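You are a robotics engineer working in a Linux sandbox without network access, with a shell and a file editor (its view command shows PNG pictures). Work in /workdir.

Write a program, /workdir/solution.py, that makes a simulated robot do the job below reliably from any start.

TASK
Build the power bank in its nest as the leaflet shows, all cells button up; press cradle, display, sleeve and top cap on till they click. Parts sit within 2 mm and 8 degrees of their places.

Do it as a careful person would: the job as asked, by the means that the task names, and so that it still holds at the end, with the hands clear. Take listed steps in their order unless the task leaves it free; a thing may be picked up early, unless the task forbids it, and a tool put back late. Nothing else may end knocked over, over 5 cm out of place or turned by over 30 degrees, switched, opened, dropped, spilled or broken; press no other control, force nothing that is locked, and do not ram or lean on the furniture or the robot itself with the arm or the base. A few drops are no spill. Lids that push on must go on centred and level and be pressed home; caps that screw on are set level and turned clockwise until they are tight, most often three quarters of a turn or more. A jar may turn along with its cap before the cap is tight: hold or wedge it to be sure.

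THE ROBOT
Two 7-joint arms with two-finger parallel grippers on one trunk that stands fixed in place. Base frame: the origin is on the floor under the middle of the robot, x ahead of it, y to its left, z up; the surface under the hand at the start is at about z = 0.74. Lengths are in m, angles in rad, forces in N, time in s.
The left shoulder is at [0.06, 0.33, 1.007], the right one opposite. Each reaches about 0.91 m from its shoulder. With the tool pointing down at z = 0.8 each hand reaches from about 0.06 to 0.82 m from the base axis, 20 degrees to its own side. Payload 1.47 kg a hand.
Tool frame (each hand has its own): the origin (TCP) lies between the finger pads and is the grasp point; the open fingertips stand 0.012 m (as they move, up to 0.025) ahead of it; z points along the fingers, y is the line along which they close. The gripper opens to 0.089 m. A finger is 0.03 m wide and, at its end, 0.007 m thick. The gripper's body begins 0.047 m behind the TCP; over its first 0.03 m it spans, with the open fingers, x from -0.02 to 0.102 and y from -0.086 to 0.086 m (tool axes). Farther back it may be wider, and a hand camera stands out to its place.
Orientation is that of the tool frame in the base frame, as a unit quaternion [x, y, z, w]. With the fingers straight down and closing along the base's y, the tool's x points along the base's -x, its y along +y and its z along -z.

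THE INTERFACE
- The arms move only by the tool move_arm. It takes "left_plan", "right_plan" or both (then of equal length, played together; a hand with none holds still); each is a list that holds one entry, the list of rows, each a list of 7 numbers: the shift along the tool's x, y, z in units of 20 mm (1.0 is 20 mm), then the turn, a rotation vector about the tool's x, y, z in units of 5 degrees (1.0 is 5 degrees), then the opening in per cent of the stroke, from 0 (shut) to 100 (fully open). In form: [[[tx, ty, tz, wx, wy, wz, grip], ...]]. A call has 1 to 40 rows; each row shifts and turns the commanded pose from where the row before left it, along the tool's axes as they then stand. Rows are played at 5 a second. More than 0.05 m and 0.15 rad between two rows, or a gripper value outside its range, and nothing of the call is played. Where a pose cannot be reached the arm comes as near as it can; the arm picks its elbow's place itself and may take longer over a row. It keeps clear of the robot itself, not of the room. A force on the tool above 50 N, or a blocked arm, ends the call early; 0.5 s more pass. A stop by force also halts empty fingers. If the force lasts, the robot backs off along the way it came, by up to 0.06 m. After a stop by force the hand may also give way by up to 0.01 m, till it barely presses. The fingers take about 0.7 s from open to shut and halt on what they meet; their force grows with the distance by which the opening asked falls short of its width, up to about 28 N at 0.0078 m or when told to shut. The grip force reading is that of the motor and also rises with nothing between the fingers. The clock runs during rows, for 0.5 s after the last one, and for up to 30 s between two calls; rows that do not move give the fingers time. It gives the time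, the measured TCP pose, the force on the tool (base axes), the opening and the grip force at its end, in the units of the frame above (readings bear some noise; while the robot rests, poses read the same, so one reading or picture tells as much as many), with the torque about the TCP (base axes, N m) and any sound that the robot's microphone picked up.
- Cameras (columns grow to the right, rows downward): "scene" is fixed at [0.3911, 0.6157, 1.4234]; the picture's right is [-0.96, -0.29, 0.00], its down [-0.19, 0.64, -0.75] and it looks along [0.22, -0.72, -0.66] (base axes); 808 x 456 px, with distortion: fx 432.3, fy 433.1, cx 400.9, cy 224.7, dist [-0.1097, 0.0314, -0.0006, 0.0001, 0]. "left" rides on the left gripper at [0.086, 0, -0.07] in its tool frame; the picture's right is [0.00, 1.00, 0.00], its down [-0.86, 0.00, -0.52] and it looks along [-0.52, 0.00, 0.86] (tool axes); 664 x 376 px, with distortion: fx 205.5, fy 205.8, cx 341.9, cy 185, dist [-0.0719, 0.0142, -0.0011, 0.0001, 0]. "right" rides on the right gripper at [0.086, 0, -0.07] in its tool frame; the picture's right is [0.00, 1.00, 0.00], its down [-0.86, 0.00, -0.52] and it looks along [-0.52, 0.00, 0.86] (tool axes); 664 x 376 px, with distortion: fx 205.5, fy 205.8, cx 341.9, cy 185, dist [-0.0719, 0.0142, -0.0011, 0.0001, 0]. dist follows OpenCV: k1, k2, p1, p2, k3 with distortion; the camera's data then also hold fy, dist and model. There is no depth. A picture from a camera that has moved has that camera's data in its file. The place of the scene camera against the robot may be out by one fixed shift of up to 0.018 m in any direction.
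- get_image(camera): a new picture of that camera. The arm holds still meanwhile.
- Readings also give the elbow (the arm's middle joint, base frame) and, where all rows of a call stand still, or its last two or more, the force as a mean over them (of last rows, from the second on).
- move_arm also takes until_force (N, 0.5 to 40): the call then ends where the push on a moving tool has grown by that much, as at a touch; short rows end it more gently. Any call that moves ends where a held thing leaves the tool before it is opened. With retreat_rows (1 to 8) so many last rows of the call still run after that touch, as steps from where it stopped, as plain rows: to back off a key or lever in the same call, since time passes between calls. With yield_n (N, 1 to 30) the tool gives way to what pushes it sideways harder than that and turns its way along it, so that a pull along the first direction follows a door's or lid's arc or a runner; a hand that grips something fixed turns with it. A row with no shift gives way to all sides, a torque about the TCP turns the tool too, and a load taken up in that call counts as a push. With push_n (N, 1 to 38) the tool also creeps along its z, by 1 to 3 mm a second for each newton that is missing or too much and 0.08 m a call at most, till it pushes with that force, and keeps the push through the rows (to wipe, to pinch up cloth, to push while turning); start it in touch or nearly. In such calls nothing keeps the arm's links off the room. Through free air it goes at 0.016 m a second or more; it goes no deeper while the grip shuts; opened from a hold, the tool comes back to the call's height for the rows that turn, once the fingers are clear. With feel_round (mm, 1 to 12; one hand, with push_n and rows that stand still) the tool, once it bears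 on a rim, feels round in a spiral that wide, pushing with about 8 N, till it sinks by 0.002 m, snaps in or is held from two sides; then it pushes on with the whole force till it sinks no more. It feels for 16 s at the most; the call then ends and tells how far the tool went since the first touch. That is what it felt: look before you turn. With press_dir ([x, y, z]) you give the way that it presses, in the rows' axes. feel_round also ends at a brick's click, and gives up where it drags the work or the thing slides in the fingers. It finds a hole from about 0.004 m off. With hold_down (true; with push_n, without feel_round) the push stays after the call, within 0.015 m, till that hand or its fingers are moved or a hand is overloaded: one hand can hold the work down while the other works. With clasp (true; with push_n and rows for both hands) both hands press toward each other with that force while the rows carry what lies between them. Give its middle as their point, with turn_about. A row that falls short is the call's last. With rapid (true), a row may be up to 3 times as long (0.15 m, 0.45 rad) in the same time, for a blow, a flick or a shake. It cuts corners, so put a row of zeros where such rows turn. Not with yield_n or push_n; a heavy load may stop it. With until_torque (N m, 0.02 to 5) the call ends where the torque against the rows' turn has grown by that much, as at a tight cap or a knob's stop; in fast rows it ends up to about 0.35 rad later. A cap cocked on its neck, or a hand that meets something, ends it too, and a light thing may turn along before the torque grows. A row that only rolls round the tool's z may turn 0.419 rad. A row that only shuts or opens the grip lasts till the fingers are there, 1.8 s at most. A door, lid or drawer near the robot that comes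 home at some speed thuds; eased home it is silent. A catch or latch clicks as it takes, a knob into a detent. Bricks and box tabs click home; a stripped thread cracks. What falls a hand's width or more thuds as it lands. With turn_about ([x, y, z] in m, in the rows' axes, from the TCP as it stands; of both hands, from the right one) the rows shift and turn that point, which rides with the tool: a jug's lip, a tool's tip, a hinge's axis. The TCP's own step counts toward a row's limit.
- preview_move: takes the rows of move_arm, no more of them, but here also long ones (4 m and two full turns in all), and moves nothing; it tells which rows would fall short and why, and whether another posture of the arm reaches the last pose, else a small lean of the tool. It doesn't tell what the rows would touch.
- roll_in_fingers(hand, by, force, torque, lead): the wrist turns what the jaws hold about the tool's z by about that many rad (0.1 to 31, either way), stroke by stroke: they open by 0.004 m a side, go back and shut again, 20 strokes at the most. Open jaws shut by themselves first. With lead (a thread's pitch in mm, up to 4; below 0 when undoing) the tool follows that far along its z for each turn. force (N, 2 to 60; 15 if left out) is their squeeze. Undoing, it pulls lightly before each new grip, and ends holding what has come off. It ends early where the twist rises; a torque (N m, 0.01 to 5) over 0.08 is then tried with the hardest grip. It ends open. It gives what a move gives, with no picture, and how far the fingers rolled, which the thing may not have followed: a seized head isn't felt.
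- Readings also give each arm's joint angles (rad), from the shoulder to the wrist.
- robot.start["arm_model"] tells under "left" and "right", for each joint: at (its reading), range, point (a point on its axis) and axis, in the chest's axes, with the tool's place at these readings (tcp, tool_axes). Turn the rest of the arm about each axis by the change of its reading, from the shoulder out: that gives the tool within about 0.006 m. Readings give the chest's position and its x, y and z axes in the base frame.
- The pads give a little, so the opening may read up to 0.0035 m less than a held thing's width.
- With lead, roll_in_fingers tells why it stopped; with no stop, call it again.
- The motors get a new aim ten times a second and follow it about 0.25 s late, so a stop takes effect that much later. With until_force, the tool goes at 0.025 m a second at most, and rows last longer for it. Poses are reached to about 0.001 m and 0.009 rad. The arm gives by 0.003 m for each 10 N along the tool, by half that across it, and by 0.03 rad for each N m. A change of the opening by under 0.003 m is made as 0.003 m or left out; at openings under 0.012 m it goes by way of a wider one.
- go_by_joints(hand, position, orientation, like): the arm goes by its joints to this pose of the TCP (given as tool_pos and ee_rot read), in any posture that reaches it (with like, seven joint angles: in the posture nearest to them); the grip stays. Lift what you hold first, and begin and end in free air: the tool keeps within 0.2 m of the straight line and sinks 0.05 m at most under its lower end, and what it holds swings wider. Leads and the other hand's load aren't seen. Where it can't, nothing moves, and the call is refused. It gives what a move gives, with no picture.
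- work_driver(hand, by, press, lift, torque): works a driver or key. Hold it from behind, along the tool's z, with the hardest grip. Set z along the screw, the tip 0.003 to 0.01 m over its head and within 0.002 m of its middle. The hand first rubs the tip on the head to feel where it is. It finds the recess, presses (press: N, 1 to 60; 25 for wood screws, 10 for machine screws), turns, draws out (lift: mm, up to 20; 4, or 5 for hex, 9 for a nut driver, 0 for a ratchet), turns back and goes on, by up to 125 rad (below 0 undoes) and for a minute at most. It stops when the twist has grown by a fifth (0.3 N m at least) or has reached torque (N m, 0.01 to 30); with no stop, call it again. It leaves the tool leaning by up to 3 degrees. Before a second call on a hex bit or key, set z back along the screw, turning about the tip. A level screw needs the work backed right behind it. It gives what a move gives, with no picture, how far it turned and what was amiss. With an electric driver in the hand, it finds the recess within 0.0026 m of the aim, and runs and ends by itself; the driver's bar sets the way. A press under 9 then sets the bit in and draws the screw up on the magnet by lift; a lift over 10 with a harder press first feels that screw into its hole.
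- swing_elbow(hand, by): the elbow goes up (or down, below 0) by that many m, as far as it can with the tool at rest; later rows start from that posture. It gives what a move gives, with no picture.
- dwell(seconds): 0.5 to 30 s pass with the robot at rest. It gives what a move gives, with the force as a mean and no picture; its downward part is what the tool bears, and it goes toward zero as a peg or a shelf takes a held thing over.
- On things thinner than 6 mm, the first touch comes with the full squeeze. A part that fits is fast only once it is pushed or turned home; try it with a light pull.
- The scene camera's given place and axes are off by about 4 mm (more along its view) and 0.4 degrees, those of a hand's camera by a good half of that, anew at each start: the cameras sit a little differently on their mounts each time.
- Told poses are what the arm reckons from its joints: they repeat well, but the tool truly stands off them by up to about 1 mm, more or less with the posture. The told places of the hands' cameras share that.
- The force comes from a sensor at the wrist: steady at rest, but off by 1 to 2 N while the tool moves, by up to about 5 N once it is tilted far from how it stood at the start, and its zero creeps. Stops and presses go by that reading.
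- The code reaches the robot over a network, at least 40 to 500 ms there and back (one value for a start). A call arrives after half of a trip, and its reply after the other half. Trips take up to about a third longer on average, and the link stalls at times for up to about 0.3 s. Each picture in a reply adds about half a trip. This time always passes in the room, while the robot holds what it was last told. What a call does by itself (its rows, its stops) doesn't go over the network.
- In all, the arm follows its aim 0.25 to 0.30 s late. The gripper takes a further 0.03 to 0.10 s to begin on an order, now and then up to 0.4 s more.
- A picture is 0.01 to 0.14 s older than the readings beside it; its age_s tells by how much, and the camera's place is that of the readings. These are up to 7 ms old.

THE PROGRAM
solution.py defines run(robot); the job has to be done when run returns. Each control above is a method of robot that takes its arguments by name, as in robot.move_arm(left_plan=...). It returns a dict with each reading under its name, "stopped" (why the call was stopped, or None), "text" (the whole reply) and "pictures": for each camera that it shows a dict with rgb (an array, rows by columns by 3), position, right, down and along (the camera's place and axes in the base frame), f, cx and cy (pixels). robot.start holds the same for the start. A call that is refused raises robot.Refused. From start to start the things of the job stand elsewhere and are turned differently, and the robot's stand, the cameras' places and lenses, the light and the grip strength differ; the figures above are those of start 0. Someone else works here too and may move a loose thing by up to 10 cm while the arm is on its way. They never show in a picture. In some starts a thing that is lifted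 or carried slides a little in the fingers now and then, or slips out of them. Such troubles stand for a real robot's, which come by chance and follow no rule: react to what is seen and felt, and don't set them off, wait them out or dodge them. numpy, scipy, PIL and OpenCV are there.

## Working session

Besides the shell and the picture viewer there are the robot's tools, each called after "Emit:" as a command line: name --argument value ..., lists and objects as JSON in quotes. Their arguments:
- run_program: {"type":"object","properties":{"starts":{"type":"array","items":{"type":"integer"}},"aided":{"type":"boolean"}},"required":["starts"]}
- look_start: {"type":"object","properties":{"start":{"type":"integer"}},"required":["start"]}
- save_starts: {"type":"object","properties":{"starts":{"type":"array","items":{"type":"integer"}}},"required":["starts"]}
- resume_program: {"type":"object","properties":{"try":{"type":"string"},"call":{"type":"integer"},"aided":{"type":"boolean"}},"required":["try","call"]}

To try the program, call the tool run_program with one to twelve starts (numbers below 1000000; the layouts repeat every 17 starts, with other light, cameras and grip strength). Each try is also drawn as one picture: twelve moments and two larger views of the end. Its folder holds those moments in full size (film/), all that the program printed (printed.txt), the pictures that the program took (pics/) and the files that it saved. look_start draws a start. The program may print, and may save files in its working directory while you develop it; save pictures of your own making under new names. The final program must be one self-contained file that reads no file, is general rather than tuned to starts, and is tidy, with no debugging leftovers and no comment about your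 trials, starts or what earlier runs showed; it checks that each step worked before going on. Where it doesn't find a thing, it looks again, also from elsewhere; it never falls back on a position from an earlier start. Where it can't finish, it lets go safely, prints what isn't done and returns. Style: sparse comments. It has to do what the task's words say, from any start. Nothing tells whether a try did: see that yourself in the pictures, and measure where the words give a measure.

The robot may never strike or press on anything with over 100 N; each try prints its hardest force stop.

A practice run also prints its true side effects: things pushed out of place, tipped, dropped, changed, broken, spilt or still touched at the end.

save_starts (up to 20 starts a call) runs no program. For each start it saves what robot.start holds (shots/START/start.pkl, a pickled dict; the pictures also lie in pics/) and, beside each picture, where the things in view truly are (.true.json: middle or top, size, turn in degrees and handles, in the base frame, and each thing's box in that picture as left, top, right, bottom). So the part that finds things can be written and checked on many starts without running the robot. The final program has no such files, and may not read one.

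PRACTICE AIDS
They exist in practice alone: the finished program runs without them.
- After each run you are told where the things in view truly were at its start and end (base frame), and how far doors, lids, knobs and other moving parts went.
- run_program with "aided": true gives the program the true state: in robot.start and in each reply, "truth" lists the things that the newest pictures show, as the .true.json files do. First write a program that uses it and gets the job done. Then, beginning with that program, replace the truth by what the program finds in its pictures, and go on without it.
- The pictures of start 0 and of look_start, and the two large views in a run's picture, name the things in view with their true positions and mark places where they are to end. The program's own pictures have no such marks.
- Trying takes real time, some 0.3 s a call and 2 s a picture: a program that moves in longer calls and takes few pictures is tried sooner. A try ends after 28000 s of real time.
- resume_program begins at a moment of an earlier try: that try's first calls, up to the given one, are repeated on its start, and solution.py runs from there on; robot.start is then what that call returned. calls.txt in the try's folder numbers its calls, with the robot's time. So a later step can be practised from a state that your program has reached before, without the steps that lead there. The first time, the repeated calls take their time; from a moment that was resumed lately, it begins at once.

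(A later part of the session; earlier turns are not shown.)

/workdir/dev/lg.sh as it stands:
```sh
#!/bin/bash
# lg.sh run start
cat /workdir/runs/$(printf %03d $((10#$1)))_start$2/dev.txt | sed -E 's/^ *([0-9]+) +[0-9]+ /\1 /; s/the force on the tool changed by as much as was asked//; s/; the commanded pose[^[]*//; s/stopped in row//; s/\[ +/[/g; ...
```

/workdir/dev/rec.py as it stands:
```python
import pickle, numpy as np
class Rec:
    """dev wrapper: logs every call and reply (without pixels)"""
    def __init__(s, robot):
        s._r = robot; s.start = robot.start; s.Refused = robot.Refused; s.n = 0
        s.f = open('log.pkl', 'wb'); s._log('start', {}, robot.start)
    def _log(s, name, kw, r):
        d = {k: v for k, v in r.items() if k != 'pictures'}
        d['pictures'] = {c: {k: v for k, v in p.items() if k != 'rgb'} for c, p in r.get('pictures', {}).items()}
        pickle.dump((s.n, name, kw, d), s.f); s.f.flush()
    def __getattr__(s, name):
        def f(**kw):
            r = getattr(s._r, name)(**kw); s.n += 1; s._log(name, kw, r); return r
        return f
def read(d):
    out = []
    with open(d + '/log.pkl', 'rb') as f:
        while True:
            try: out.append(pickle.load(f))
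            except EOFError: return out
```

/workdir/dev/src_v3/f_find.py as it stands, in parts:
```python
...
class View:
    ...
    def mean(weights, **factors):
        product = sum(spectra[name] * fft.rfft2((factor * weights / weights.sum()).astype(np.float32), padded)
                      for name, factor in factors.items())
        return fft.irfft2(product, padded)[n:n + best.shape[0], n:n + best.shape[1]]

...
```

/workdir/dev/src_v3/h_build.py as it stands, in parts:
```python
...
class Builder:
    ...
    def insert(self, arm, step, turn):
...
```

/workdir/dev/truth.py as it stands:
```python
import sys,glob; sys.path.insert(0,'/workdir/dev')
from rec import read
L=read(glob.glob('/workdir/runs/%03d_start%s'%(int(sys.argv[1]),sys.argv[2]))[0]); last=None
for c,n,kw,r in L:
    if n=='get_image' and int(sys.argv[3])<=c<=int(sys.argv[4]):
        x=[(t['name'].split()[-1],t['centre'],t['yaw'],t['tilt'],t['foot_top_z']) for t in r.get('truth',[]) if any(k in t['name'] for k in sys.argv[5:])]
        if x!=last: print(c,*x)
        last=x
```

```bash
cd /workdir; for x in "17 8" "17 12" "17 13" "15 9"; do echo "-- $x"; W=105 dev/lg.sh $x | sed -n '/STEP 16/,$p' | grep "lower\|FEEL\|snap\|push\|TOUCH\|track\|TROUB" | awk '/push/{if(p==""){print};p=$0;n++;next} {if(n>1)print p; p="";n=0;print} END{if(n>1)print p}' | head -$([ "$x" = "17 8" ] && echo 32 || echo 16); done; python3 dev/truth.py 17 8 400 700 "top cap" sleeve | cut -c1-170 | head -12
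```

```text
-- 17 8
389 track spacer 0.52 [-0.24 -0.21 0. 0.27] [0.23 -0.57 0.48]
392 lower [0.37 -0.62 1.06] [0. 0.6 0.5]
393 push [619.8 -34.3 3.96] 0.5 [1.4 0.8 4.3] 0 
396 push [619.8 -34.4 3.46] 0.5 [-0.6 0.4 17.6] 0 
397 >>> heard: snap
397 push [620.3 -34.4 2.56] 0.6 [1.6 1. 20.3] 1 
412 track sleeve 0.54 [0. -3.85 -0.01 -0.42] [0.27 -4.42 0.06]
415 lower [0.31 0.65 1.8] [-0.3 0.3 0.3]
416 push [616.1 -34.5 4.5] 0.1 [-1. 0.4 4.8] 0 
423 push [615.9 -34.4 -0.3] 0.8 [0.9 0.6 30.2] 0 
427 TOUCH [0.24 -0.15 0.29] [-0.2 0.2 0.9]
428 push [616.4 -33.1 3.19] 0.3 [1.4 0.7 4.4] 0 
437 push [616.9 -32.7 3.19] 0.9 [-1.6 -0.5 3.4] 0 1 (right hand): the arm was blocked
438 TROUBLE the top cap is not home
439 >>> heard: snap
476 track sleeve 0.54 [0.2 -1.2 -0.07 -0.28] [0.47 -5.62 -0.22]
479 lower [0.75 0.24 4.33] [0.6 0.8 -4.8]
480 FEEL [3.15 1.44 1.13] [0.6 -3.5 0.9] 
481 push [617.6 -32.1 3.83] 1.8 [-0.2 -3.2 5.5] 0 
489 push [616.7 -32.6 0.53] 1.1 [-1.6 -2.4 39.1] 0 
493 TOUCH [-0.67 0.11 0.39] [-0.2 0.5 0.5]
494 push [615.7 -33. 3.19] 0.3 [-0.4 0.1 5.1] 0 
503 push [615.6 -33. 3.19] 0.7 [-2.8 -0.9 5.] 0 1 (right hand): the arm was blocked
504 TROUBLE the top cap is not home
545 track sleeve 0.54 [-0.38 -0.78 -0.06 -0.14] [0.08 -6.39 -0.36]
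548 lower [0.23 -0.68 5.09] [0.4 0.8 -4.4]
549 FEEL [2.03 -0.08 0.59] [4.3 -0.2 -1.9] 
550 push [616.1 -33.8 3.49] 0.3 [3.2 -0.3 3.1] 0 
557 push [616.5 -33.8 -0.11] 0.3 [0.7 -0.8 32.5] 0 
561 TOUCH [-2.92 1.78 0.19] [0.4 0.9 0.8]
562 push [612.9 -31.4 3.09] 0.7 [1.4 1. 4.7] 0 
570 push [612.6 -31.1 2.49] 0.2 [0.1 0. 41.1] 0 
-- 17 12
403 track spacer 0.5 [0.06 -0.37 0. -0.19] [-0.15 -0.34 -0.28]
406 lower [0.92 -0.27 1.05] [0.5 0. 0.7]
407 push [570.3 15.2 3.85] 0.4 [0.4 -0.8 5.5] 0 
409 push [570.1 15.2 3.65] 0.5 [0.1 -0.3 14.7] 0 
410 >>> heard: snap
410 push [570.3 14.8 2.75] 0.5 [-0.1 -0.9 17.9] 1 
428 track sleeve 0.49 [0.89 0.64 0.02 -0.05] [0.74 0.3 -0.33]
431 lower [0.03 0.54 1.88] [0.6 0.2 0.9]
432 push [570.2 13.6 4.58] 0.5 [0.3 0.4 6.2] 0 
433 push [570.1 13.3 4.48] 0.5 [0.6 -0.2 10.] 0 
434 >>> heard: snap
434 push [570.2 13.7 3.68] 0.4 [2.3 1.6 12.8] 1 
-- 17 13
356 track spacer 0.52 [-1.06 -0.39 0. 0.2] [-1.34 0.34 -0.04]
359 lower [0.65 -0.15 26.3] [-0.3 -0.1 -0.3]
360 FEEL [0.15 -1.15 0.9] [0.1 -0.3 0.4] ): it sank and bears again, or is held fro
361 push [619.7 -83.8 3.8] 0.5 [-0.5 -0.5 5.4] 0 
365 push [619.8 -83.9 3.4] 0.7 [-1.5 -0.8 23.7] 0 
366 >>> heard: snap
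366 push [619.6 -84.2 2.3] 0.7 [0.4 -1.6 26.5] 1 
382 track sleeve 0.49 [0.56 0.59 0.02 -0.07] [-0.78 0.93 -0.11]
385 lower [0.63 0.56 3.82] [-0.7 0.1 0.2]
386 FEEL [-1.17 -1.24 2.02] [1.2 0.6 0.] ): it sank and bears again, or is held fro
387 push [619. -86.5 4.82] 0.8 [0. 0.1 4.5] 0 
391 push [619. -86.5 3.92] 1.0 [-0.8 -0.1 22.2] 0 
392 >>> heard: snap
392 push [618.9 -86.2 2.82] 1.0 [0.5 0.6 25.6] 1 
-- 15 9
668 track spacer 0.52 [-0.07 0.16 -0.01 0.12] [0.17 1.11 0.32]
671 lower [-0.07 -0.42 1.31] [0.5 0.1 0.3]
672 push [571. -35.1 3.91] 0.4 [1.1 0.3 4.5] 0 
674 push [571.2 -34.9 3.81] 0.3 [-0.2 -0.6 13.9] 0 
675 >>> heard: snap
675 push [570.7 -35.3 2.71] 0.4 [-1.2 -1.3 18.8] 1 
689 track sleeve 0.47 [-0.83 -0.19 -0.01 -0.71] [-0.66 0.91 -0.39]
692 lower [0.18 -0.08 4.67] [0.3 0.2 0.4]
693 FEEL [-0.82 -1.88 2.57] [0.8 1.5 0.3] ): it sank and bears again, or is held fro
694 push [570.9 -35.8 5.07] 0.7 [-0.5 1.9 5.3] 0 
697 push [570.9 -35.8 4.57] 0.6 [-0.6 0.3 18.7] 0 
698 >>> heard: snap
698 push [570.7 -35.5 3.87] 0.4 [0. 1.6 22.3] 1 
402
456 ('sleeve', [0.62, -0.035, 0.797], -90.0, 0, [0.756, 0.838])
470
472 ('sleeve', [0.62, -0.035, 0.797], -90.0, 0, [0.756, 0.838])
476 ('sleeve', [0.619, -0.095, 0.844], -90.0, 0, [0.803, 0.885])
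478 ('sleeve', [0.619, -0.035, 0.805], -90.0, 0, [0.764, 0.846])
508 ('sleeve', [0.62, -0.034, 0.797], -90.0, 0, [0.756, 0.838])
536
538 ('sleeve', [0.62, -0.034, 0.797], -90.0, 0, [0.756, 0.838])
545 ('sleeve', [0.618, -0.094, 0.843], -90.0, 0, [0.802, 0.884])
547 ('sleeve', [0.618, -0.035, 0.804], -90.0, 0, [0.763, 0.845])
575 ('sleeve', [0.619, -0.034, 0.797], -90.0, 0, [0.756, 0.838])
```

```bash
cd /workdir; python3 - <<'E'
import sys,glob,re,collections; sys.path.insert(0,'/workdir/dev')
from rec import read
C=collections.defaultdict(list)
for d in sorted(glob.glob('runs/01[5-9]_*')+glob.glob('runs/02*')):
    for c,n,kw,r in read(d)[1:]:
        for l in r['text'].split('\n'):
            if not re.match(r'(t:|left_|right_|chest)',l): C[n[:4]+' '+re.sub(r'-?[\d.]+','#',l).replace('left','H').replace('right','H')[:150]].append(d[5:].replace('_start','/')+':%d'%c)
for k,v in sorted(C.items(),key=lambda x:-len(x[1]))[:40]: print(len(v),k,*v[:4] if len(v)<30 else '')
E
grep -h "inspect" runs/017_start{0,2,3,5,8,12,13,15}/dev.txt | sed -E 's/.*inspect //' | python3 -c "
import sys,re,collections,numpy as np
np.set_printoptions(precision=2,suppress=True,linewidth=200)
D=collections.defaultdict(list)
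for l in sys.stdin:
    m=re.match(r'([a-z ]+) ([-\d.]+) \[(.*)\]',l); D[m[1]].append([float(m[2])]+list(map(float,m[3].split())))
for k,v in D.items():
    v=np.array(v); print(k,len(v),'min score',v[:,0].min(),'rms',np.sqrt((v[:,1:]**2).mean(0)),'max',np.abs(v[:,1:]).max(0))
"; grep -c REFUSED runs/017*/dev.txt | grep -v ":0"; grep -h TROUBLE runs/017_start{0,2,3,5,8,12,13,15}/dev.txt | sed -E 's/.*TROUBLE//' | sort | uniq -c
```

```text
6153 move H joints allow a turn about the tool's z of: [#, #]
3044 get_ taken
344 move stopped in row # (H hand): the force on the tool changed by as much as was asked; the commanded pose now lies on the row's line, as far along as the t
229 move stops so far: #
164 move the H tool went since the first touch: [#, #, #]
157 move stops so far: #, the hardest at # N
108 go_b stops so far: #, the hardest at # N
57 go_b stops so far: #
36 move heard: snap
33 move stopped in row # (H hand): it sank and bears again, or is held from two sides; the commanded pose is now the measured one
15 move stopped in row # (H hand): the held thing H the tool; the commanded pose is now the measured one 015/0:51 015/1:203 016/4:55 016/6:113
6 move H hand out of reach, approached as far as the arm can: row # (row #: the arm is stretched; short by # m and # rad) 015/2:356 015/2:357 017/0:351 017/10:220
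6 move H hand out of reach, approached as far as the arm can: row # (row #: joint # at its end (# is at the shoulder); short by # m and # rad) 017/5:338 017/5:339 017/5:341 017/5:344
5 move stopped in row # (H hand): the force on the tool passed its limit at # N (the readings are from after the stop); the commanded pose is now the measure 015/11:48 015/11:120 015/6:48 015/6:84
4 go_b stopped (H hand): the held thing H the tool; the commanded pose is now the measured one 015/1:324 015/9:50 017/3:235 017/4:325
4 move stopped in row # (H hand): the arm was blocked; the commanded pose is now the measured one 017/8:437 017/8:503 017/8:781 018/15:366
2 go_b heard: thud 015/1:324 017/3:235
1 move heard: thud 017/3:467
contact plate 8 min score 0.72 rms [0.31 0.26 0.25 0.58 0.74 0.1 ] max [0.63 0.44 0.4  0.94 1.28 0.22]
cell 66 min score 0.38 rms [0.45 0.51 0.26 0.66 0.5  0.01] max [2.67 2.71 1.14 3.46 2.38 0.04]
spacer 9 min score 0.47 rms [0.43 0.64 0.28 0.39 0.61 0.16] max [1.23 1.86 0.51 0.65 1.53 0.22]
contact bar 16 min score 0.49 rms [0.16 0.24 0.28 0.29 0.49 0.64] max [0.31 0.49 0.53 0.87 0.74 1.26]
charging board 8 min score 0.33 rms [0.44 0.17 1.03 1.13 1.58 0.31] max [0.68 0.25 1.39 1.76 2.29 0.54]
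button 8 min score 0.64 rms [0.14 0.29 0.23 0.17 0.41 0.  ] max [0.36 0.55 0.41 0.33 0.84 0.  ]
runs/017_start0/dev.txt:1
runs/017_start5/dev.txt:5
      4  the cell slipped out of the fingers
      1  the cell was missed
      1  the contact plate does not go in
      1  the right arm was stopped: stopped in row 1 (right hand): the held thing left the tool; the commanded pose is now the measured one
     13  the sleeve cannot be taken hold of
      1  the sleeve has moved
      4  the sleeve is not home
      4  the sleeve is not to be seen
      1  the sleeve was missed
      6  the top cap is not home
```

```bash
cd /workdir; wc -l src/*.py dev/*.py; cat src/h_build.py
```

```text
   100 src/a_core.py
    85 src/b_mesh.py
   156 src/c_parts.py
   237 src/d_vision.py
   162 src/e_arm.py
   285 src/f_find.py
   178 src/g_plan.py
   423 src/h_build.py
    15 dev/an1.py
    16 dev/an2.py
    34 dev/an3.py
     6 dev/an4.py
    30 dev/an5.py
    36 dev/arm0.py
    59 dev/base0.py
    36 dev/cal1.py
    15 dev/cal2.py
    15 dev/cal3.py
    15 dev/cal4.py
    12 dev/calls.py
    11 dev/cases.py
    12 dev/clicks.py
    28 dev/col1.py
    24 dev/compl.py
    11 dev/cont.py
    14 dev/det.py
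    22 dev/det2.py
     5 dev/det3.py
    35 dev/exp1.py
     9 dev/exp2.py
    33 dev/exp3.py
    34 dev/exp4.py
    14 dev/flake.py
    18 dev/geo.py
    58 dev/hdr.py
    18 dev/leaf.py
    92 dev/lib.py
    15 dev/obs.py
    82 dev/param_parts.py
   131 dev/param_parts2.py
    24 dev/plan1.py
    20 dev/rec.py
     8 dev/show.py
    36 dev/slips.py
    42 dev/st.py
     6 dev/sub.py
    18 dev/top.py
    18 dev/tr.py
     8 dev/truth.py
    51 dev/tune2.py
  2812 total


# ---------------------------------------------------------------- the job

# In mm: the place in the frame of the support, the heights above it at which the part meets a rim, the height under
# which it is surely in, and the height from which it may be let slide home.
Step = collections.namedtuple('Step', 'kind support place rims seated drop')
STEPS = [Step(PLATE, BASE, (0, 0, 9.8), (3.5,), 3.05, 2.8),
         Step(CRADLE, BASE, (0, 0, 9.8), (4,), 2.4, 0),
         *[Step(CELL, CRADLE, (x, y, 2.8), (65, 25), 19, 15) for x, y in SITES],
         Step(SPACER, CRADLE, (0, 0, 59), (9,), 2, 0),
         *[Step(BAR, SPACER, (0, y, 8.8), (11, 2), 1, 0) for y in (PITCH / 2, -PITCH / 2)],
         Step(BOARD, SPACER, (0, 0, 16.7), (3,), 1.4, 0),
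         Step(DISPLAY, BOARD, (6, 0, 1.7), (2.5,), 2.2, 0),
         Step(BUTTON, BOARD, (28.9, 0, 1.7), (2.5,), 1.1, 0),
         Step(SLEEVE, SPACER, (0, 0, -59), (79, 28), 4, 0),
         Step(CAP, SLEEVE, (0, 0, 78), (4,), 3, 0)]
CLICKING = (CRADLE, DISPLAY, SLEEVE, CAP)
# Places (x, y to the hand's own side) and pitches from which each hand looks over the table, in two rounds.
OUTLOOKS = (((0.42, 0.3, -10), (0.66, 0.3, -15), (0.66, 0.1, -15), (0.42, 0.1, -10)),
            ((0.34, 0.22, 0), (0.52, 0.38, -10), (0.68, 0.2, -25), (0.54, 0.18, -10), (0.54, 0.02, -10)))


class Builder:
    def __init__(self, robot):
        self.arms = [Arm(robot, 'left'), Arm(robot, 'right')]
        self.bench, self.nest, self.stack, self.parked = None, None, [], set()

    # ---- moving about

    def clear_of_all(self, arm, tool):
        points = gripper_corners(tool, 0.0)
        if arm.load:
            points = np.r_[points, apply(tool @ arm.held, arm.load.kind.shape.corners)]
        ceiling = self.bench.ceiling(arm.load) if self.stack else 0.83
        return raised(tool, max(0, ceiling - points[:, 2].min()))

    def travel(self, arm, tool, jaws=None):
        """Goes over everything to this pose, or to as far above it as is safe."""
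        self.park(self.arms[arm is self.arms[0]])
        self.parked.discard(arm)
        self.fly(arm, tool, jaws)

    def park(self, arm):
        if arm not in self.parked:
            self.fly(arm, downward((0.33, 0.33 * arm.side, 1.0), 100 * arm.side), None)
            self.parked.add(arm)

    def fly(self, arm, tool, jaws):
        start, end = self.clear_of_all(arm, arm.aim), self.clear_of_all(arm, tool)
        if norm(rotvec(inv(start) @ end)) < 0.3 and norm(end[:3, 3] - start[:3, 3]) < 0.12 and abs(arm.joints[2]) < 0.15:
            return arm.go(start, start, end, jaws=jaws)
        joints, first, sag = arm.chain.solve(end, 0.015), arm.chain.solve(start, 0.015), 0
        if joints is None:
            raise Trouble('a pose is out of reach')
        if first is not None:
            way = [arm.chain.forward(first + share * (joints - first))[0] for share in np.linspace(0, 1, 9)]
            sag = max(0, max(self.clear_of_all(arm, T)[2, 3] - T[2, 3] for T in way) - 0.005)
        if start[2, 3] + sag > arm.aim[2, 3] + 0.003:
            arm.go(raised(start, sag))
        arm.by_joints(raised(end, sag), joints)
        arm.go(end, jaws=jaws)

    def hover(self, arm, tool, point, distance, jaws=None):
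        """Goes to a pose turned like the tool from which the camera looks steeply down on the point."""
        for slant, height in ((0.35, 1), (0.7, 1), (1.0, 1), (1.0, 0.8), (0.0, 1), (0.0, 0.8)):
            ray = unit(slant * (tool @ CAMERA)[:3, 2] + (1 - slant) * tool[:3, 2])
            view = pose(point - height * distance * ray - (tool @ CAMERA)[:3, 3]) @ tool
            view[:3, 3] += ray / min(ray[2], -0.6) * (self.clear_of_all(arm, view)[2, 3] - view[2, 3])
            view = self.clear_of_all(arm, view)
            leaflet = apply(self.bench.leaflet.T, dots(LEAFLET))
            if arm.chain.solve(view) is not None and clearance(view, STROKE, leaflet) > 0.015 and self.bench.has_room_for(view):
                return self.travel(arm, view, jaws)
        self.travel(arm, tool, jaws)

    # ---- looking

    def survey(self, outlooks):
        pictures = {}
        for arm in sorted(self.arms, key=lambda arm: arm in self.parked):
            for x, y, pitch in outlooks:
                self.travel(arm, downward((x, y * arm.side, 0.92), 180, pitch), None if arm.jaws == STROKE else STROKE)
                pictures[arm.look()] = arm
        return pictures

    def calibrate(self, arm, pictures, nest_views=()):
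        """Finds how the camera sits on its mount, from the open fingers and from opposite views of the nest."""
        fingers = []
        for picture in pictures:
            whole, picture.hand = picture.hand, apply(picture.tool, Shape(linkage_faces(picture.opening)).quads)
            match = fit(Shape(finger_faces(picture.opening)), picture.tool, [picture], (4, 4, 4, 0.3, 0.3, 0.3))
            fingers.append(offsets(CAMERA @ inv(picture.frame) @ match.T))
            picture.hand = whole
        fingers = twist(np.median(fingers, 0) * UNITS)
        seen = [CAMERA @ inv(picture.frame) @ self.observe(self.nest, [picture], (3, 3, 3, 1, 1, 1)).T
                for picture in nest_views]

        def misfit(x):
            error = twist(x * UNITS)
            nests = [picture.tool @ error @ T for picture, T in zip(nest_views, seen)]
            return np.concatenate([x / (3, 3, 3, 0.2, 0.2, 0.2),
                                   offsets(error @ fingers) / (0.12, 0.04, 0.15, 0.12, 0.3, 0.1),
                                   *(offsets(inv(a) @ b) / (0.15, 0.15, 1, 0.4, 0.4, 1)
                                     for a, b in zip(nests, nests[1:]))])

        arm.mount = twist(least_squares(misfit, np.zeros(6)).x * UNITS) @ CAMERA
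        log('calibrate', arm.hand, offsets(arm.mount @ inv(CAMERA)), quiet=True)
        for picture in (*pictures, *nest_views):
            picture.frame = picture.tool @ arm.mount

    def get_ready(self):
        """Calibrates the cameras and finds the nest and all the parts."""
        pictures = self.survey(OUTLOOKS[0])
        own = {arm: [picture for picture in pictures if pictures[picture] is arm] for arm in self.arms}
        for arm in self.arms:
            self.calibrate(arm, own[arm])
        pictures = list(pictures)
        self.bench = Bench(pictures)
        self.find_all(pictures)
        if NEST in self.bench.missing():
            raise Trouble('the nest is not to be seen')
        self.nest, = self.bench.all(NEST)
        self.nest.T = self.nest.T @ spin('z', 180 * (self.nest.T[1, 0] > 0))
        for i, arm in enumerate(sorted(self.arms, key=lambda arm: arm in self.parked)):
            views = []
            for yaw in (90, 270):
                self.travel(arm, arm.chain.within_reach(downward(self.nest.T[:3, 3] + 0.11 * UP, yaw) @ shift(-0.05)))
                views.append(arm.look())
            self.calibrate(arm, own[arm], views)
            seen = levelled(self.observe(self.nest, views, (3, 3, 3, 0, 0, 1)).T)
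            log('nest', arm.hand, seen[:3, 3] / MM, round(yaw_of(seen), 2))
            self.nest.T = self.nest.T if i else seen
            arm.rebase(self.nest.T[:3, 3] - seen[:3, 3])
        self.bench.table = self.nest.T[2, 3] - MAT
        for thing in self.bench.things:
            thing.T = self.bench.settled(thing.kind, thing.T)
        self.bench.stands = [Thing(STANDS[kind], thing.T) for kind in STANDS for thing in self.bench.all(kind)]
        self.stack = [Thing(BASE, self.nest.T)]
        self.bench.things += self.stack

    def find_all(self, pictures, hunches=()):
        self.bench.search_all(pictures, hunches)
        if self.bench.missing():
            log('missing', [kind.name for kind in self.bench.missing()])
            self.bench.search_all([*pictures, *self.survey(OUTLOOKS[1])], hunches)

    def review(self, step):
        """Empties the hands and finds the loose things anew."""
        self.put_aside()
        pictures = list(self.survey(OUTLOOKS[0]))
        hunches = [thing for thing in self.bench.things if thing not in (self.nest, *self.stack)]
        if any(thing.lost and norm((thing.middle - self.nest.middle)[:2]) < 0.06 for thing in hunches):
            hunches += [Thing(step.kind, raised(self.seat(step), rim * MM)) for rim in (0, step.rims[-1])]
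        self.bench.things = [self.nest, *self.stack]
        self.find_all(pictures, hunches)

    def observe(self, thing, pictures, leeway, starts=(), pivot=None):
        near = [other for other in self.bench.things if other is not thing and norm(other.middle - thing.middle) < 0.16]
        starts = starts or [thing.T]
        matches = [fit(thing.kind.shape, T, pictures, leeway, cover=quads_of(near), pivot=pivot) for T in starts]
        for match, T in zip(matches, starts):
            match.T = match.T @ spin('z', 0 if thing.kind.period else -yaw_of(inv(T) @ match.T))
            match.score -= 0.02 * (T is not starts[0])
        return best_of(matches)

    def sight(self, thing, grasp):
        """Looks closely at a loose thing; tells whether it lies as the grasp was planned for."""
        arm, kind, before = grasp.arm, thing.kind, thing.T
        self.hover(arm, thing.T @ grasp.hold, thing.top, 0.12, grasp.opening)
        pictures, flat = [arm.look()], self.bench.lies_flat(kind, thing.T)
        if not flat or tilt_of(arm.aim) < 150:
            self.travel(arm, thing.T @ grasp.hold)
            pictures.append(arm.look())
        starts = [thing.T] + [kind.turned(thing.T, turn) for turn in LOOK_ALIKES.get(kind, ())]
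        match = self.observe(thing, pictures, (4, 4, 0.2, 0, 0, 5) if flat else (4, 4, 2, 6, 6, 6), starts)
        if match.score < 0.8 * kind.good:
            starts = [shift(x, y) @ T for x, y in circle(0, 0, 0.007, 5) for T in starts]
            match = best_of([match, self.observe(thing, pictures, (4, 4, 1, 4, 4, 10), starts)])
        log('sight', kind.name, round(float(match.score), 2), offsets(inv(before) @ match.T), apply(match.T, kind.shape.middle) / MM, tilt_of(match.T).round(1), len(pictures))
        doubted = sum(norm(decoy.middle - thing.middle) < 0.008 for decoy in self.bench.decoys)
        if match.score < (0.7 - 0.15 * doubted) * kind.good:
            self.bench.decoys.append(thing)
            raise Trouble(f'the {kind.name} is not where it was seen')
        thing.T, thing.score = self.bench.settled(kind, match.T) if flat else levelled(match.T), match.score
        change = offsets(inv(before @ grasp.hold) @ thing.T @ grasp.hold)
        return norm(change[:3]) < 6 and norm(change[3:]) < 10

    def check_load(self, arm, picture):
        """Corrects the pose of what the hand holds, which may have slid in the fingers."""
        thing, tool = arm.load, picture.tool
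        plumb = spin('y', np.degrees(np.arctan2(-tool[2, 0], -tool[2, 2])))
        thing.T, pads = tool @ arm.held, tool @ shift(z=tip_ahead(arm.opening) - 4 * MM) @ plumb
        matches = [self.observe(thing, [picture], (0.5, 0.25, sink, 1, pitch, 0.3), pivot=pads)
                   for sink, pitch in ((0.15, 0.6), (5, 0.6), (5, 8))]
        chosen = np.argmax([match.score - 0.025 * i for i, match in enumerate(matches)])
        log('in hand', thing.kind.name, np.array([m.score for m in matches]), 'SLID' * int(chosen), offsets(inv(pads) @ matches[chosen].T @ inv(thing.T) @ pads))
        thing.T = matches[chosen].T
        arm.held = inv(tool) @ thing.T

    def seat(self, step):
        support, = (thing for thing in self.stack if thing.kind is step.support)
        return support.T @ pose(np.multiply(step.place, MM))

    def track(self, step, pictures):
        """Corrects where the step's support stands, with all that is on it."""
        upper = self.stack[[thing.kind for thing in self.stack].index(step.support):]
        T = upper[0].T
        whole = Shape([(corners, thing.kind.name + shade) for thing in upper for corners, (_, shade)
                       in zip(apply(inv(T) @ thing.T, thing.kind.shape.quads) / MM, thing.kind.shape.faces)])
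        others = [thing for thing in self.bench.things if thing not in upper and norm(thing.middle - T[:3, 3]) < 0.25]
        match = fit(whole, T, pictures, (2, 2, 0.2, 0, 0, 1), cover=quads_of(others), rounds=6)
        log('track', step.support.name, round(float(match.score), 2), offsets(inv(T) @ match.T)[[0, 1, 2, 5]], offsets(inv(self.nest.T) @ match.T)[[0, 1, 5]])
        if match.score < 0.15:
            raise Trouble(f'the {step.support.name} is not to be seen in the nest')
        correction = shift(*match.T[:2, 3], T[2, 3]) @ spin('z', yaw_of(match.T)) @ inv(T)
        for thing in upper:
            thing.T = correction @ thing.T

    def inspect(self, arm, step, thing):
        """Looks at a part that was let go, if need be from above too; tells whether it is in its place."""
        pictures, top = [], shift(z=thing.kind.size[2])
        for heights in ((0,), (0, 4, 10, 16, 22)):
            thing.T = self.seat(step)
            if pictures:
                self.hover(arm, arm.aim, thing.top, 0.13)
            pictures.append(arm.look())
            self.track(step, pictures)
            seat = self.seat(step)
            match = self.observe(thing, pictures, (1, 1, 1.5, 3, 3, 3), [raised(seat, h * MM) for h in heights])
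            thing.T, error = match.T, offsets(inv(seat @ top) @ match.T @ top)
            log('inspect', thing.kind.name, round(float(match.score), 2), error)
            if match.score > 0.5 * thing.kind.good and max(norm(error[:2]), abs(error[2]), norm(error[3:]) / 3) < 1.8:
                return True
        return False

    # ---- handling

    def pick(self, thing, grasp):
        arm, tool = grasp.arm, thing.T @ grasp.hold
        away = backed_off(tool, grasp.opening, thing.kind, thing.T)
        above = self.clear_of_all(arm, away)
        arm.go(above, above, away)
        match = self.observe(thing, [arm.look()], (2, 2, 0.2, 0.5, 0.5, 3))
        log('last look', round(float(match.score), 2), offsets(inv(thing.T) @ match.T))
        if match.score < 0.45 * thing.score or norm(apply(match.T, thing.kind.shape.middle) - thing.middle) > 3 * MM:
            raise Trouble(f'the {thing.kind.name} has moved')
        if arm.move(tool, stride=0.004, until_force=5):
            arm.trim(tool[2, 3])
        reached = norm(offsets(inv(tool) @ arm.T)[[0, 2]]) < 2
        if reached:
            arm.move(jaws=grasp.width - 0.009)
        log('gripped', round(arm.opening / MM, 1), offsets(inv(tool) @ arm.T)[:3], arm.force)
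        if not reached or abs(arm.opening - grasp.width) > 1.3 * MM + 0.01 * grasp.width:
            arm.go(away, jaws=grasp.opening)
            raise Trouble(f'the {thing.kind.name} was missed')
        miss = offsets(inv(tool) @ arm.T) * (1, 0, 1, 0, 1, 0)
        arm.load, arm.held, arm.width = thing, inv(grasp.hold @ twist(miss * UNITS)), arm.opening

    def release(self, arm, gap):
        thing, arm.load = arm.load, None
        thing.T = arm.T @ arm.held
        away = backed_off(arm.aim, arm.opening + gap, thing.kind, thing.T)
        arm.go(away, self.clear_of_all(arm, away), jaws=arm.opening + gap, stride=0.02)

    def set_down(self, arm, goal):
        thing = arm.load
        self.travel(arm, goal @ inv(arm.held))
        self.check_load(arm, arm.look())
        tool = goal @ inv(arm.held)
        arm.go(self.clear_of_all(arm, tool), raised(tool, 0.015))
        arm.move(raised(tool, -0.004), stride=1.2 * MM, until_force=2)
        log('set down', offsets(inv(tool) @ arm.T)[:3], arm.force)
        self.release(arm, 0.011)
        thing.T = goal

    def put_aside(self):
        for arm in [arm for arm in self.arms if arm.load]:
            planner, hold = Planner(self.bench, [arm], arm.load, arm.T @ arm.held), inv(arm.held)
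            places = planner.free_stands() + planner.free_places(levelled(pose(R=planner.T[:3, :3]), 60))
            costs = [min(planner.strain(arm, T, hold), 100) + 20 * (i >= len(planner.free_stands()))
                     + min(planner.crowding(raised(T, 4 * MM), hold, arm.width + 0.006, MM), 50)
                     for i, T in enumerate(places)]
            self.set_down(arm, places[np.argmin(costs)])

    def lower(self, arm, step, home):
        """Lowers the part to its place, feeling for the way at a rim; tells whether it went in."""
        def height(T):
            return (T[2, 3] - home[2, 3]) / MM

        points, end = Planner(self.bench, self.arms, arm.load).points, -4
        if step.kind is CELL:
            end = next((h for h in range(2, step.drop)
                        if clearance(raised(home, h * MM), arm.opening + 0.004, points) > 1.5 * MM), step.drop)
        for _ in step.rims:
            heights = [height(arm.aim)]
            while heights[-1] > end:
                near = any(-4 < heights[-1] - rim < 5 for rim in (*step.rims, 0))
                heights.append(max(end, heights[-1] - (1.3 if near else 4.5)))
            arm.move(*(raised(home, h * MM) for h in heights), until_force=3)
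            log('lower', (arm.T[:3, 3] - home[:3, 3]) / MM, arm.force)
            before = height(arm.T)
            if before < step.seated:
                return True
            arm.feel()
            log('FEEL', (arm.T[:3, 3] - home[:3, 3]) / MM, arm.force, arm.stopped[28:70])
            if height(arm.T) < step.seated + 0.3 or height(arm.T) > before - 1.5:
                break
            home = raised(arm.aim, -height(arm.aim) * MM)
        return height(arm.T) < step.seated + 0.3

    def insert(self, arm, step, turn):
        def home():
            return self.seat(step) @ turn @ inv(arm.held)

        clicks, start = arm.clicks, (step.rims[0] + 4) * MM
        for x, y in [(0, 0)] + circle(0, 0, 0.8 * MM, 3):
            top = np.r_[self.seat(step)[:2, 3], max(thing.top[2] for thing in self.stack)]
            self.hover(arm, home(), top, 0.14)
            picture = arm.look()
            self.check_load(arm, picture)
            self.track(step, [picture])
            above = self.clear_of_all(arm, raised(home(), start))
            arm.go(above, above, raised(home(), start))
            self.check_load(arm, arm.look())
            if self.lower(arm, step, shift(x, y) @ home()):
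                if step.kind in CLICKING and arm.clicks == clicks:
                    arm.push(36, home()[2, 3] - 3 * MM)
                return arm.clicks > clicks
            arm.go(raised(arm.aim, home()[2, 3] + start - arm.aim[2, 3]), stride=0.005)
        raise Trouble(f'the {step.kind.name} does not go in')

    def press(self, arm, step, thing):
        """Presses a part home with the fingertips; tells whether it got there."""
        kind, clicks = step.kind, arm.clicks
        opening = 0.039 if kind is SLEEVE else 0.0
        top = np.r_[thing.top[:2], self.seat(step)[2, 3] + (0.0104 if kind is SPACER else kind.size[2])]
        tool = downward(top + tip_ahead(opening) * UP, yaw_of(self.nest.T) + 90 + 90 * arm.side)
        self.travel(arm, tool, opening)
        arm.move(raised(tool, -0.004), stride=2 * MM, until_force=3)
        log('TOUCH', (arm.T[:3, 3] - tool[:3, 3]) / MM, arm.force)
        gap = (arm.T[2, 3] - tool[2, 3]) / MM
        if kind in CLICKING and gap < step.seated + 1 and arm.clicks == clicks:
            arm.push(41, tool[2, 3] - 3 * MM)
        elif kind not in CLICKING and 1 < gap < step.seated + 3:
            arm.push(20, tool[2, 3])
        return arm.clicks > clicks if kind in CLICKING else abs(arm.T[2, 3] - tool[2, 3]) < 1.5 * MM

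    # ---- the steps

    def plan(self, step):
        """A part for this step and a grasp that brings it to its place or, failing that, to a better place."""
        goals = [self.seat(step) @ spin('z', yaw) for yaw in range(0, 360, step.kind.period or 45)]
        loose = [thing for thing in self.bench.all(step.kind) if thing not in self.stack]
        for thing in sorted(loose, key=lambda thing: norm(thing.middle - self.nest.middle) + (tilt_of(thing.T) > 20)):
            planner = Planner(self.bench, self.arms, thing)
            grasp = planner.best(goals, step.drop * MM) if tilt_of(thing.T) < 50 else None
            if not grasp or grasp.cost > 10:
                detour = planner.stand_up()
                then = detour and Planner(self.bench, self.arms, thing, detour.goal).best(goals, step.drop * MM)
                if then and (not grasp or then.cost < grasp.cost - 6):
                    return thing, detour, False
            if grasp:
                return thing, grasp, True
            if detour := planner.lay_down():
                return thing, detour, False
        raise Trouble(f'the {step.kind.name} ' + ('cannot be taken hold of' if loose else 'is not to be seen'))

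    def advance(self, step):
        """One go at a step; tells whether the part is in its place by now."""
        thing, grasp, direct = self.plan(step)
        arm, turn = grasp.arm, inv(self.seat(step)) @ grasp.goal
        log('grasp', arm.hand, 'direct' if direct else 'STAGE', round(grasp.cost, 1), grasp.hold[:3, 3] / MM, round(180 - tilt_of(thing.T @ grasp.hold)), round(grasp.width / MM))
        if not self.sight(thing, grasp):
            return False
        self.pick(thing, grasp)
        if not direct:
            self.set_down(arm, grasp.goal)
            return False
        done = self.insert(arm, step, turn)
        self.release(arm, 0.004)
        if step.kind not in CLICKING:
            done = self.inspect(arm, step, thing)
        seat = self.seat(step)
        if not done and step.kind in (*CLICKING, CELL, SPACER) and norm(thing.middle[:2] - seat[:2, 3]) < 3 * MM:
            done = self.press(arm, step, thing)
        if not done:
            raise Trouble(f'the {step.kind.name} is not home')
        error = offsets(inv(seat) @ thing.T) * (1, 1, 0, 0, 0, 1) * (step.kind in (PLATE, SPACER, BAR, BOARD))
        thing.T = seat @ twist(error * UNITS)
        self.stack.append(thing)
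        return True

    def build(self):
        """Works through the steps, looking over the table again after each mishap."""
        mishaps, goes, in_doubt = 0, 0, False
        while len(self.stack) <= len(STEPS) and mishaps < 6 and goes < 16:
            goes += 1
            try:
                if not self.stack:
                    self.get_ready()
                step = STEPS[len(self.stack) - 1]
                if in_doubt:
                    self.review(step)
                in_doubt = False
                log.save(self)
                if self.advance(step):
                    mishaps = goes = 0
            except Trouble as trouble:
                print(f'{trouble}; looking again')
                log('TROUBLE', trouble)
                mishaps, in_doubt = mishaps + 1, True


def run(robot):
    builder = Builder(robot)
    for action in (builder.build, builder.put_aside, *(functools.partial(builder.park, arm) for arm in builder.arms)):
        try:
            action()
        except Exception as error:
            log.trace()
            print(f'stopped: {error!r}')
    left = [step.kind.name for step in STEPS[max(len(builder.stack) - 1, 0):]]
    print('not done: ' + ', '.join(left) if left else 'the power bank is built')
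```

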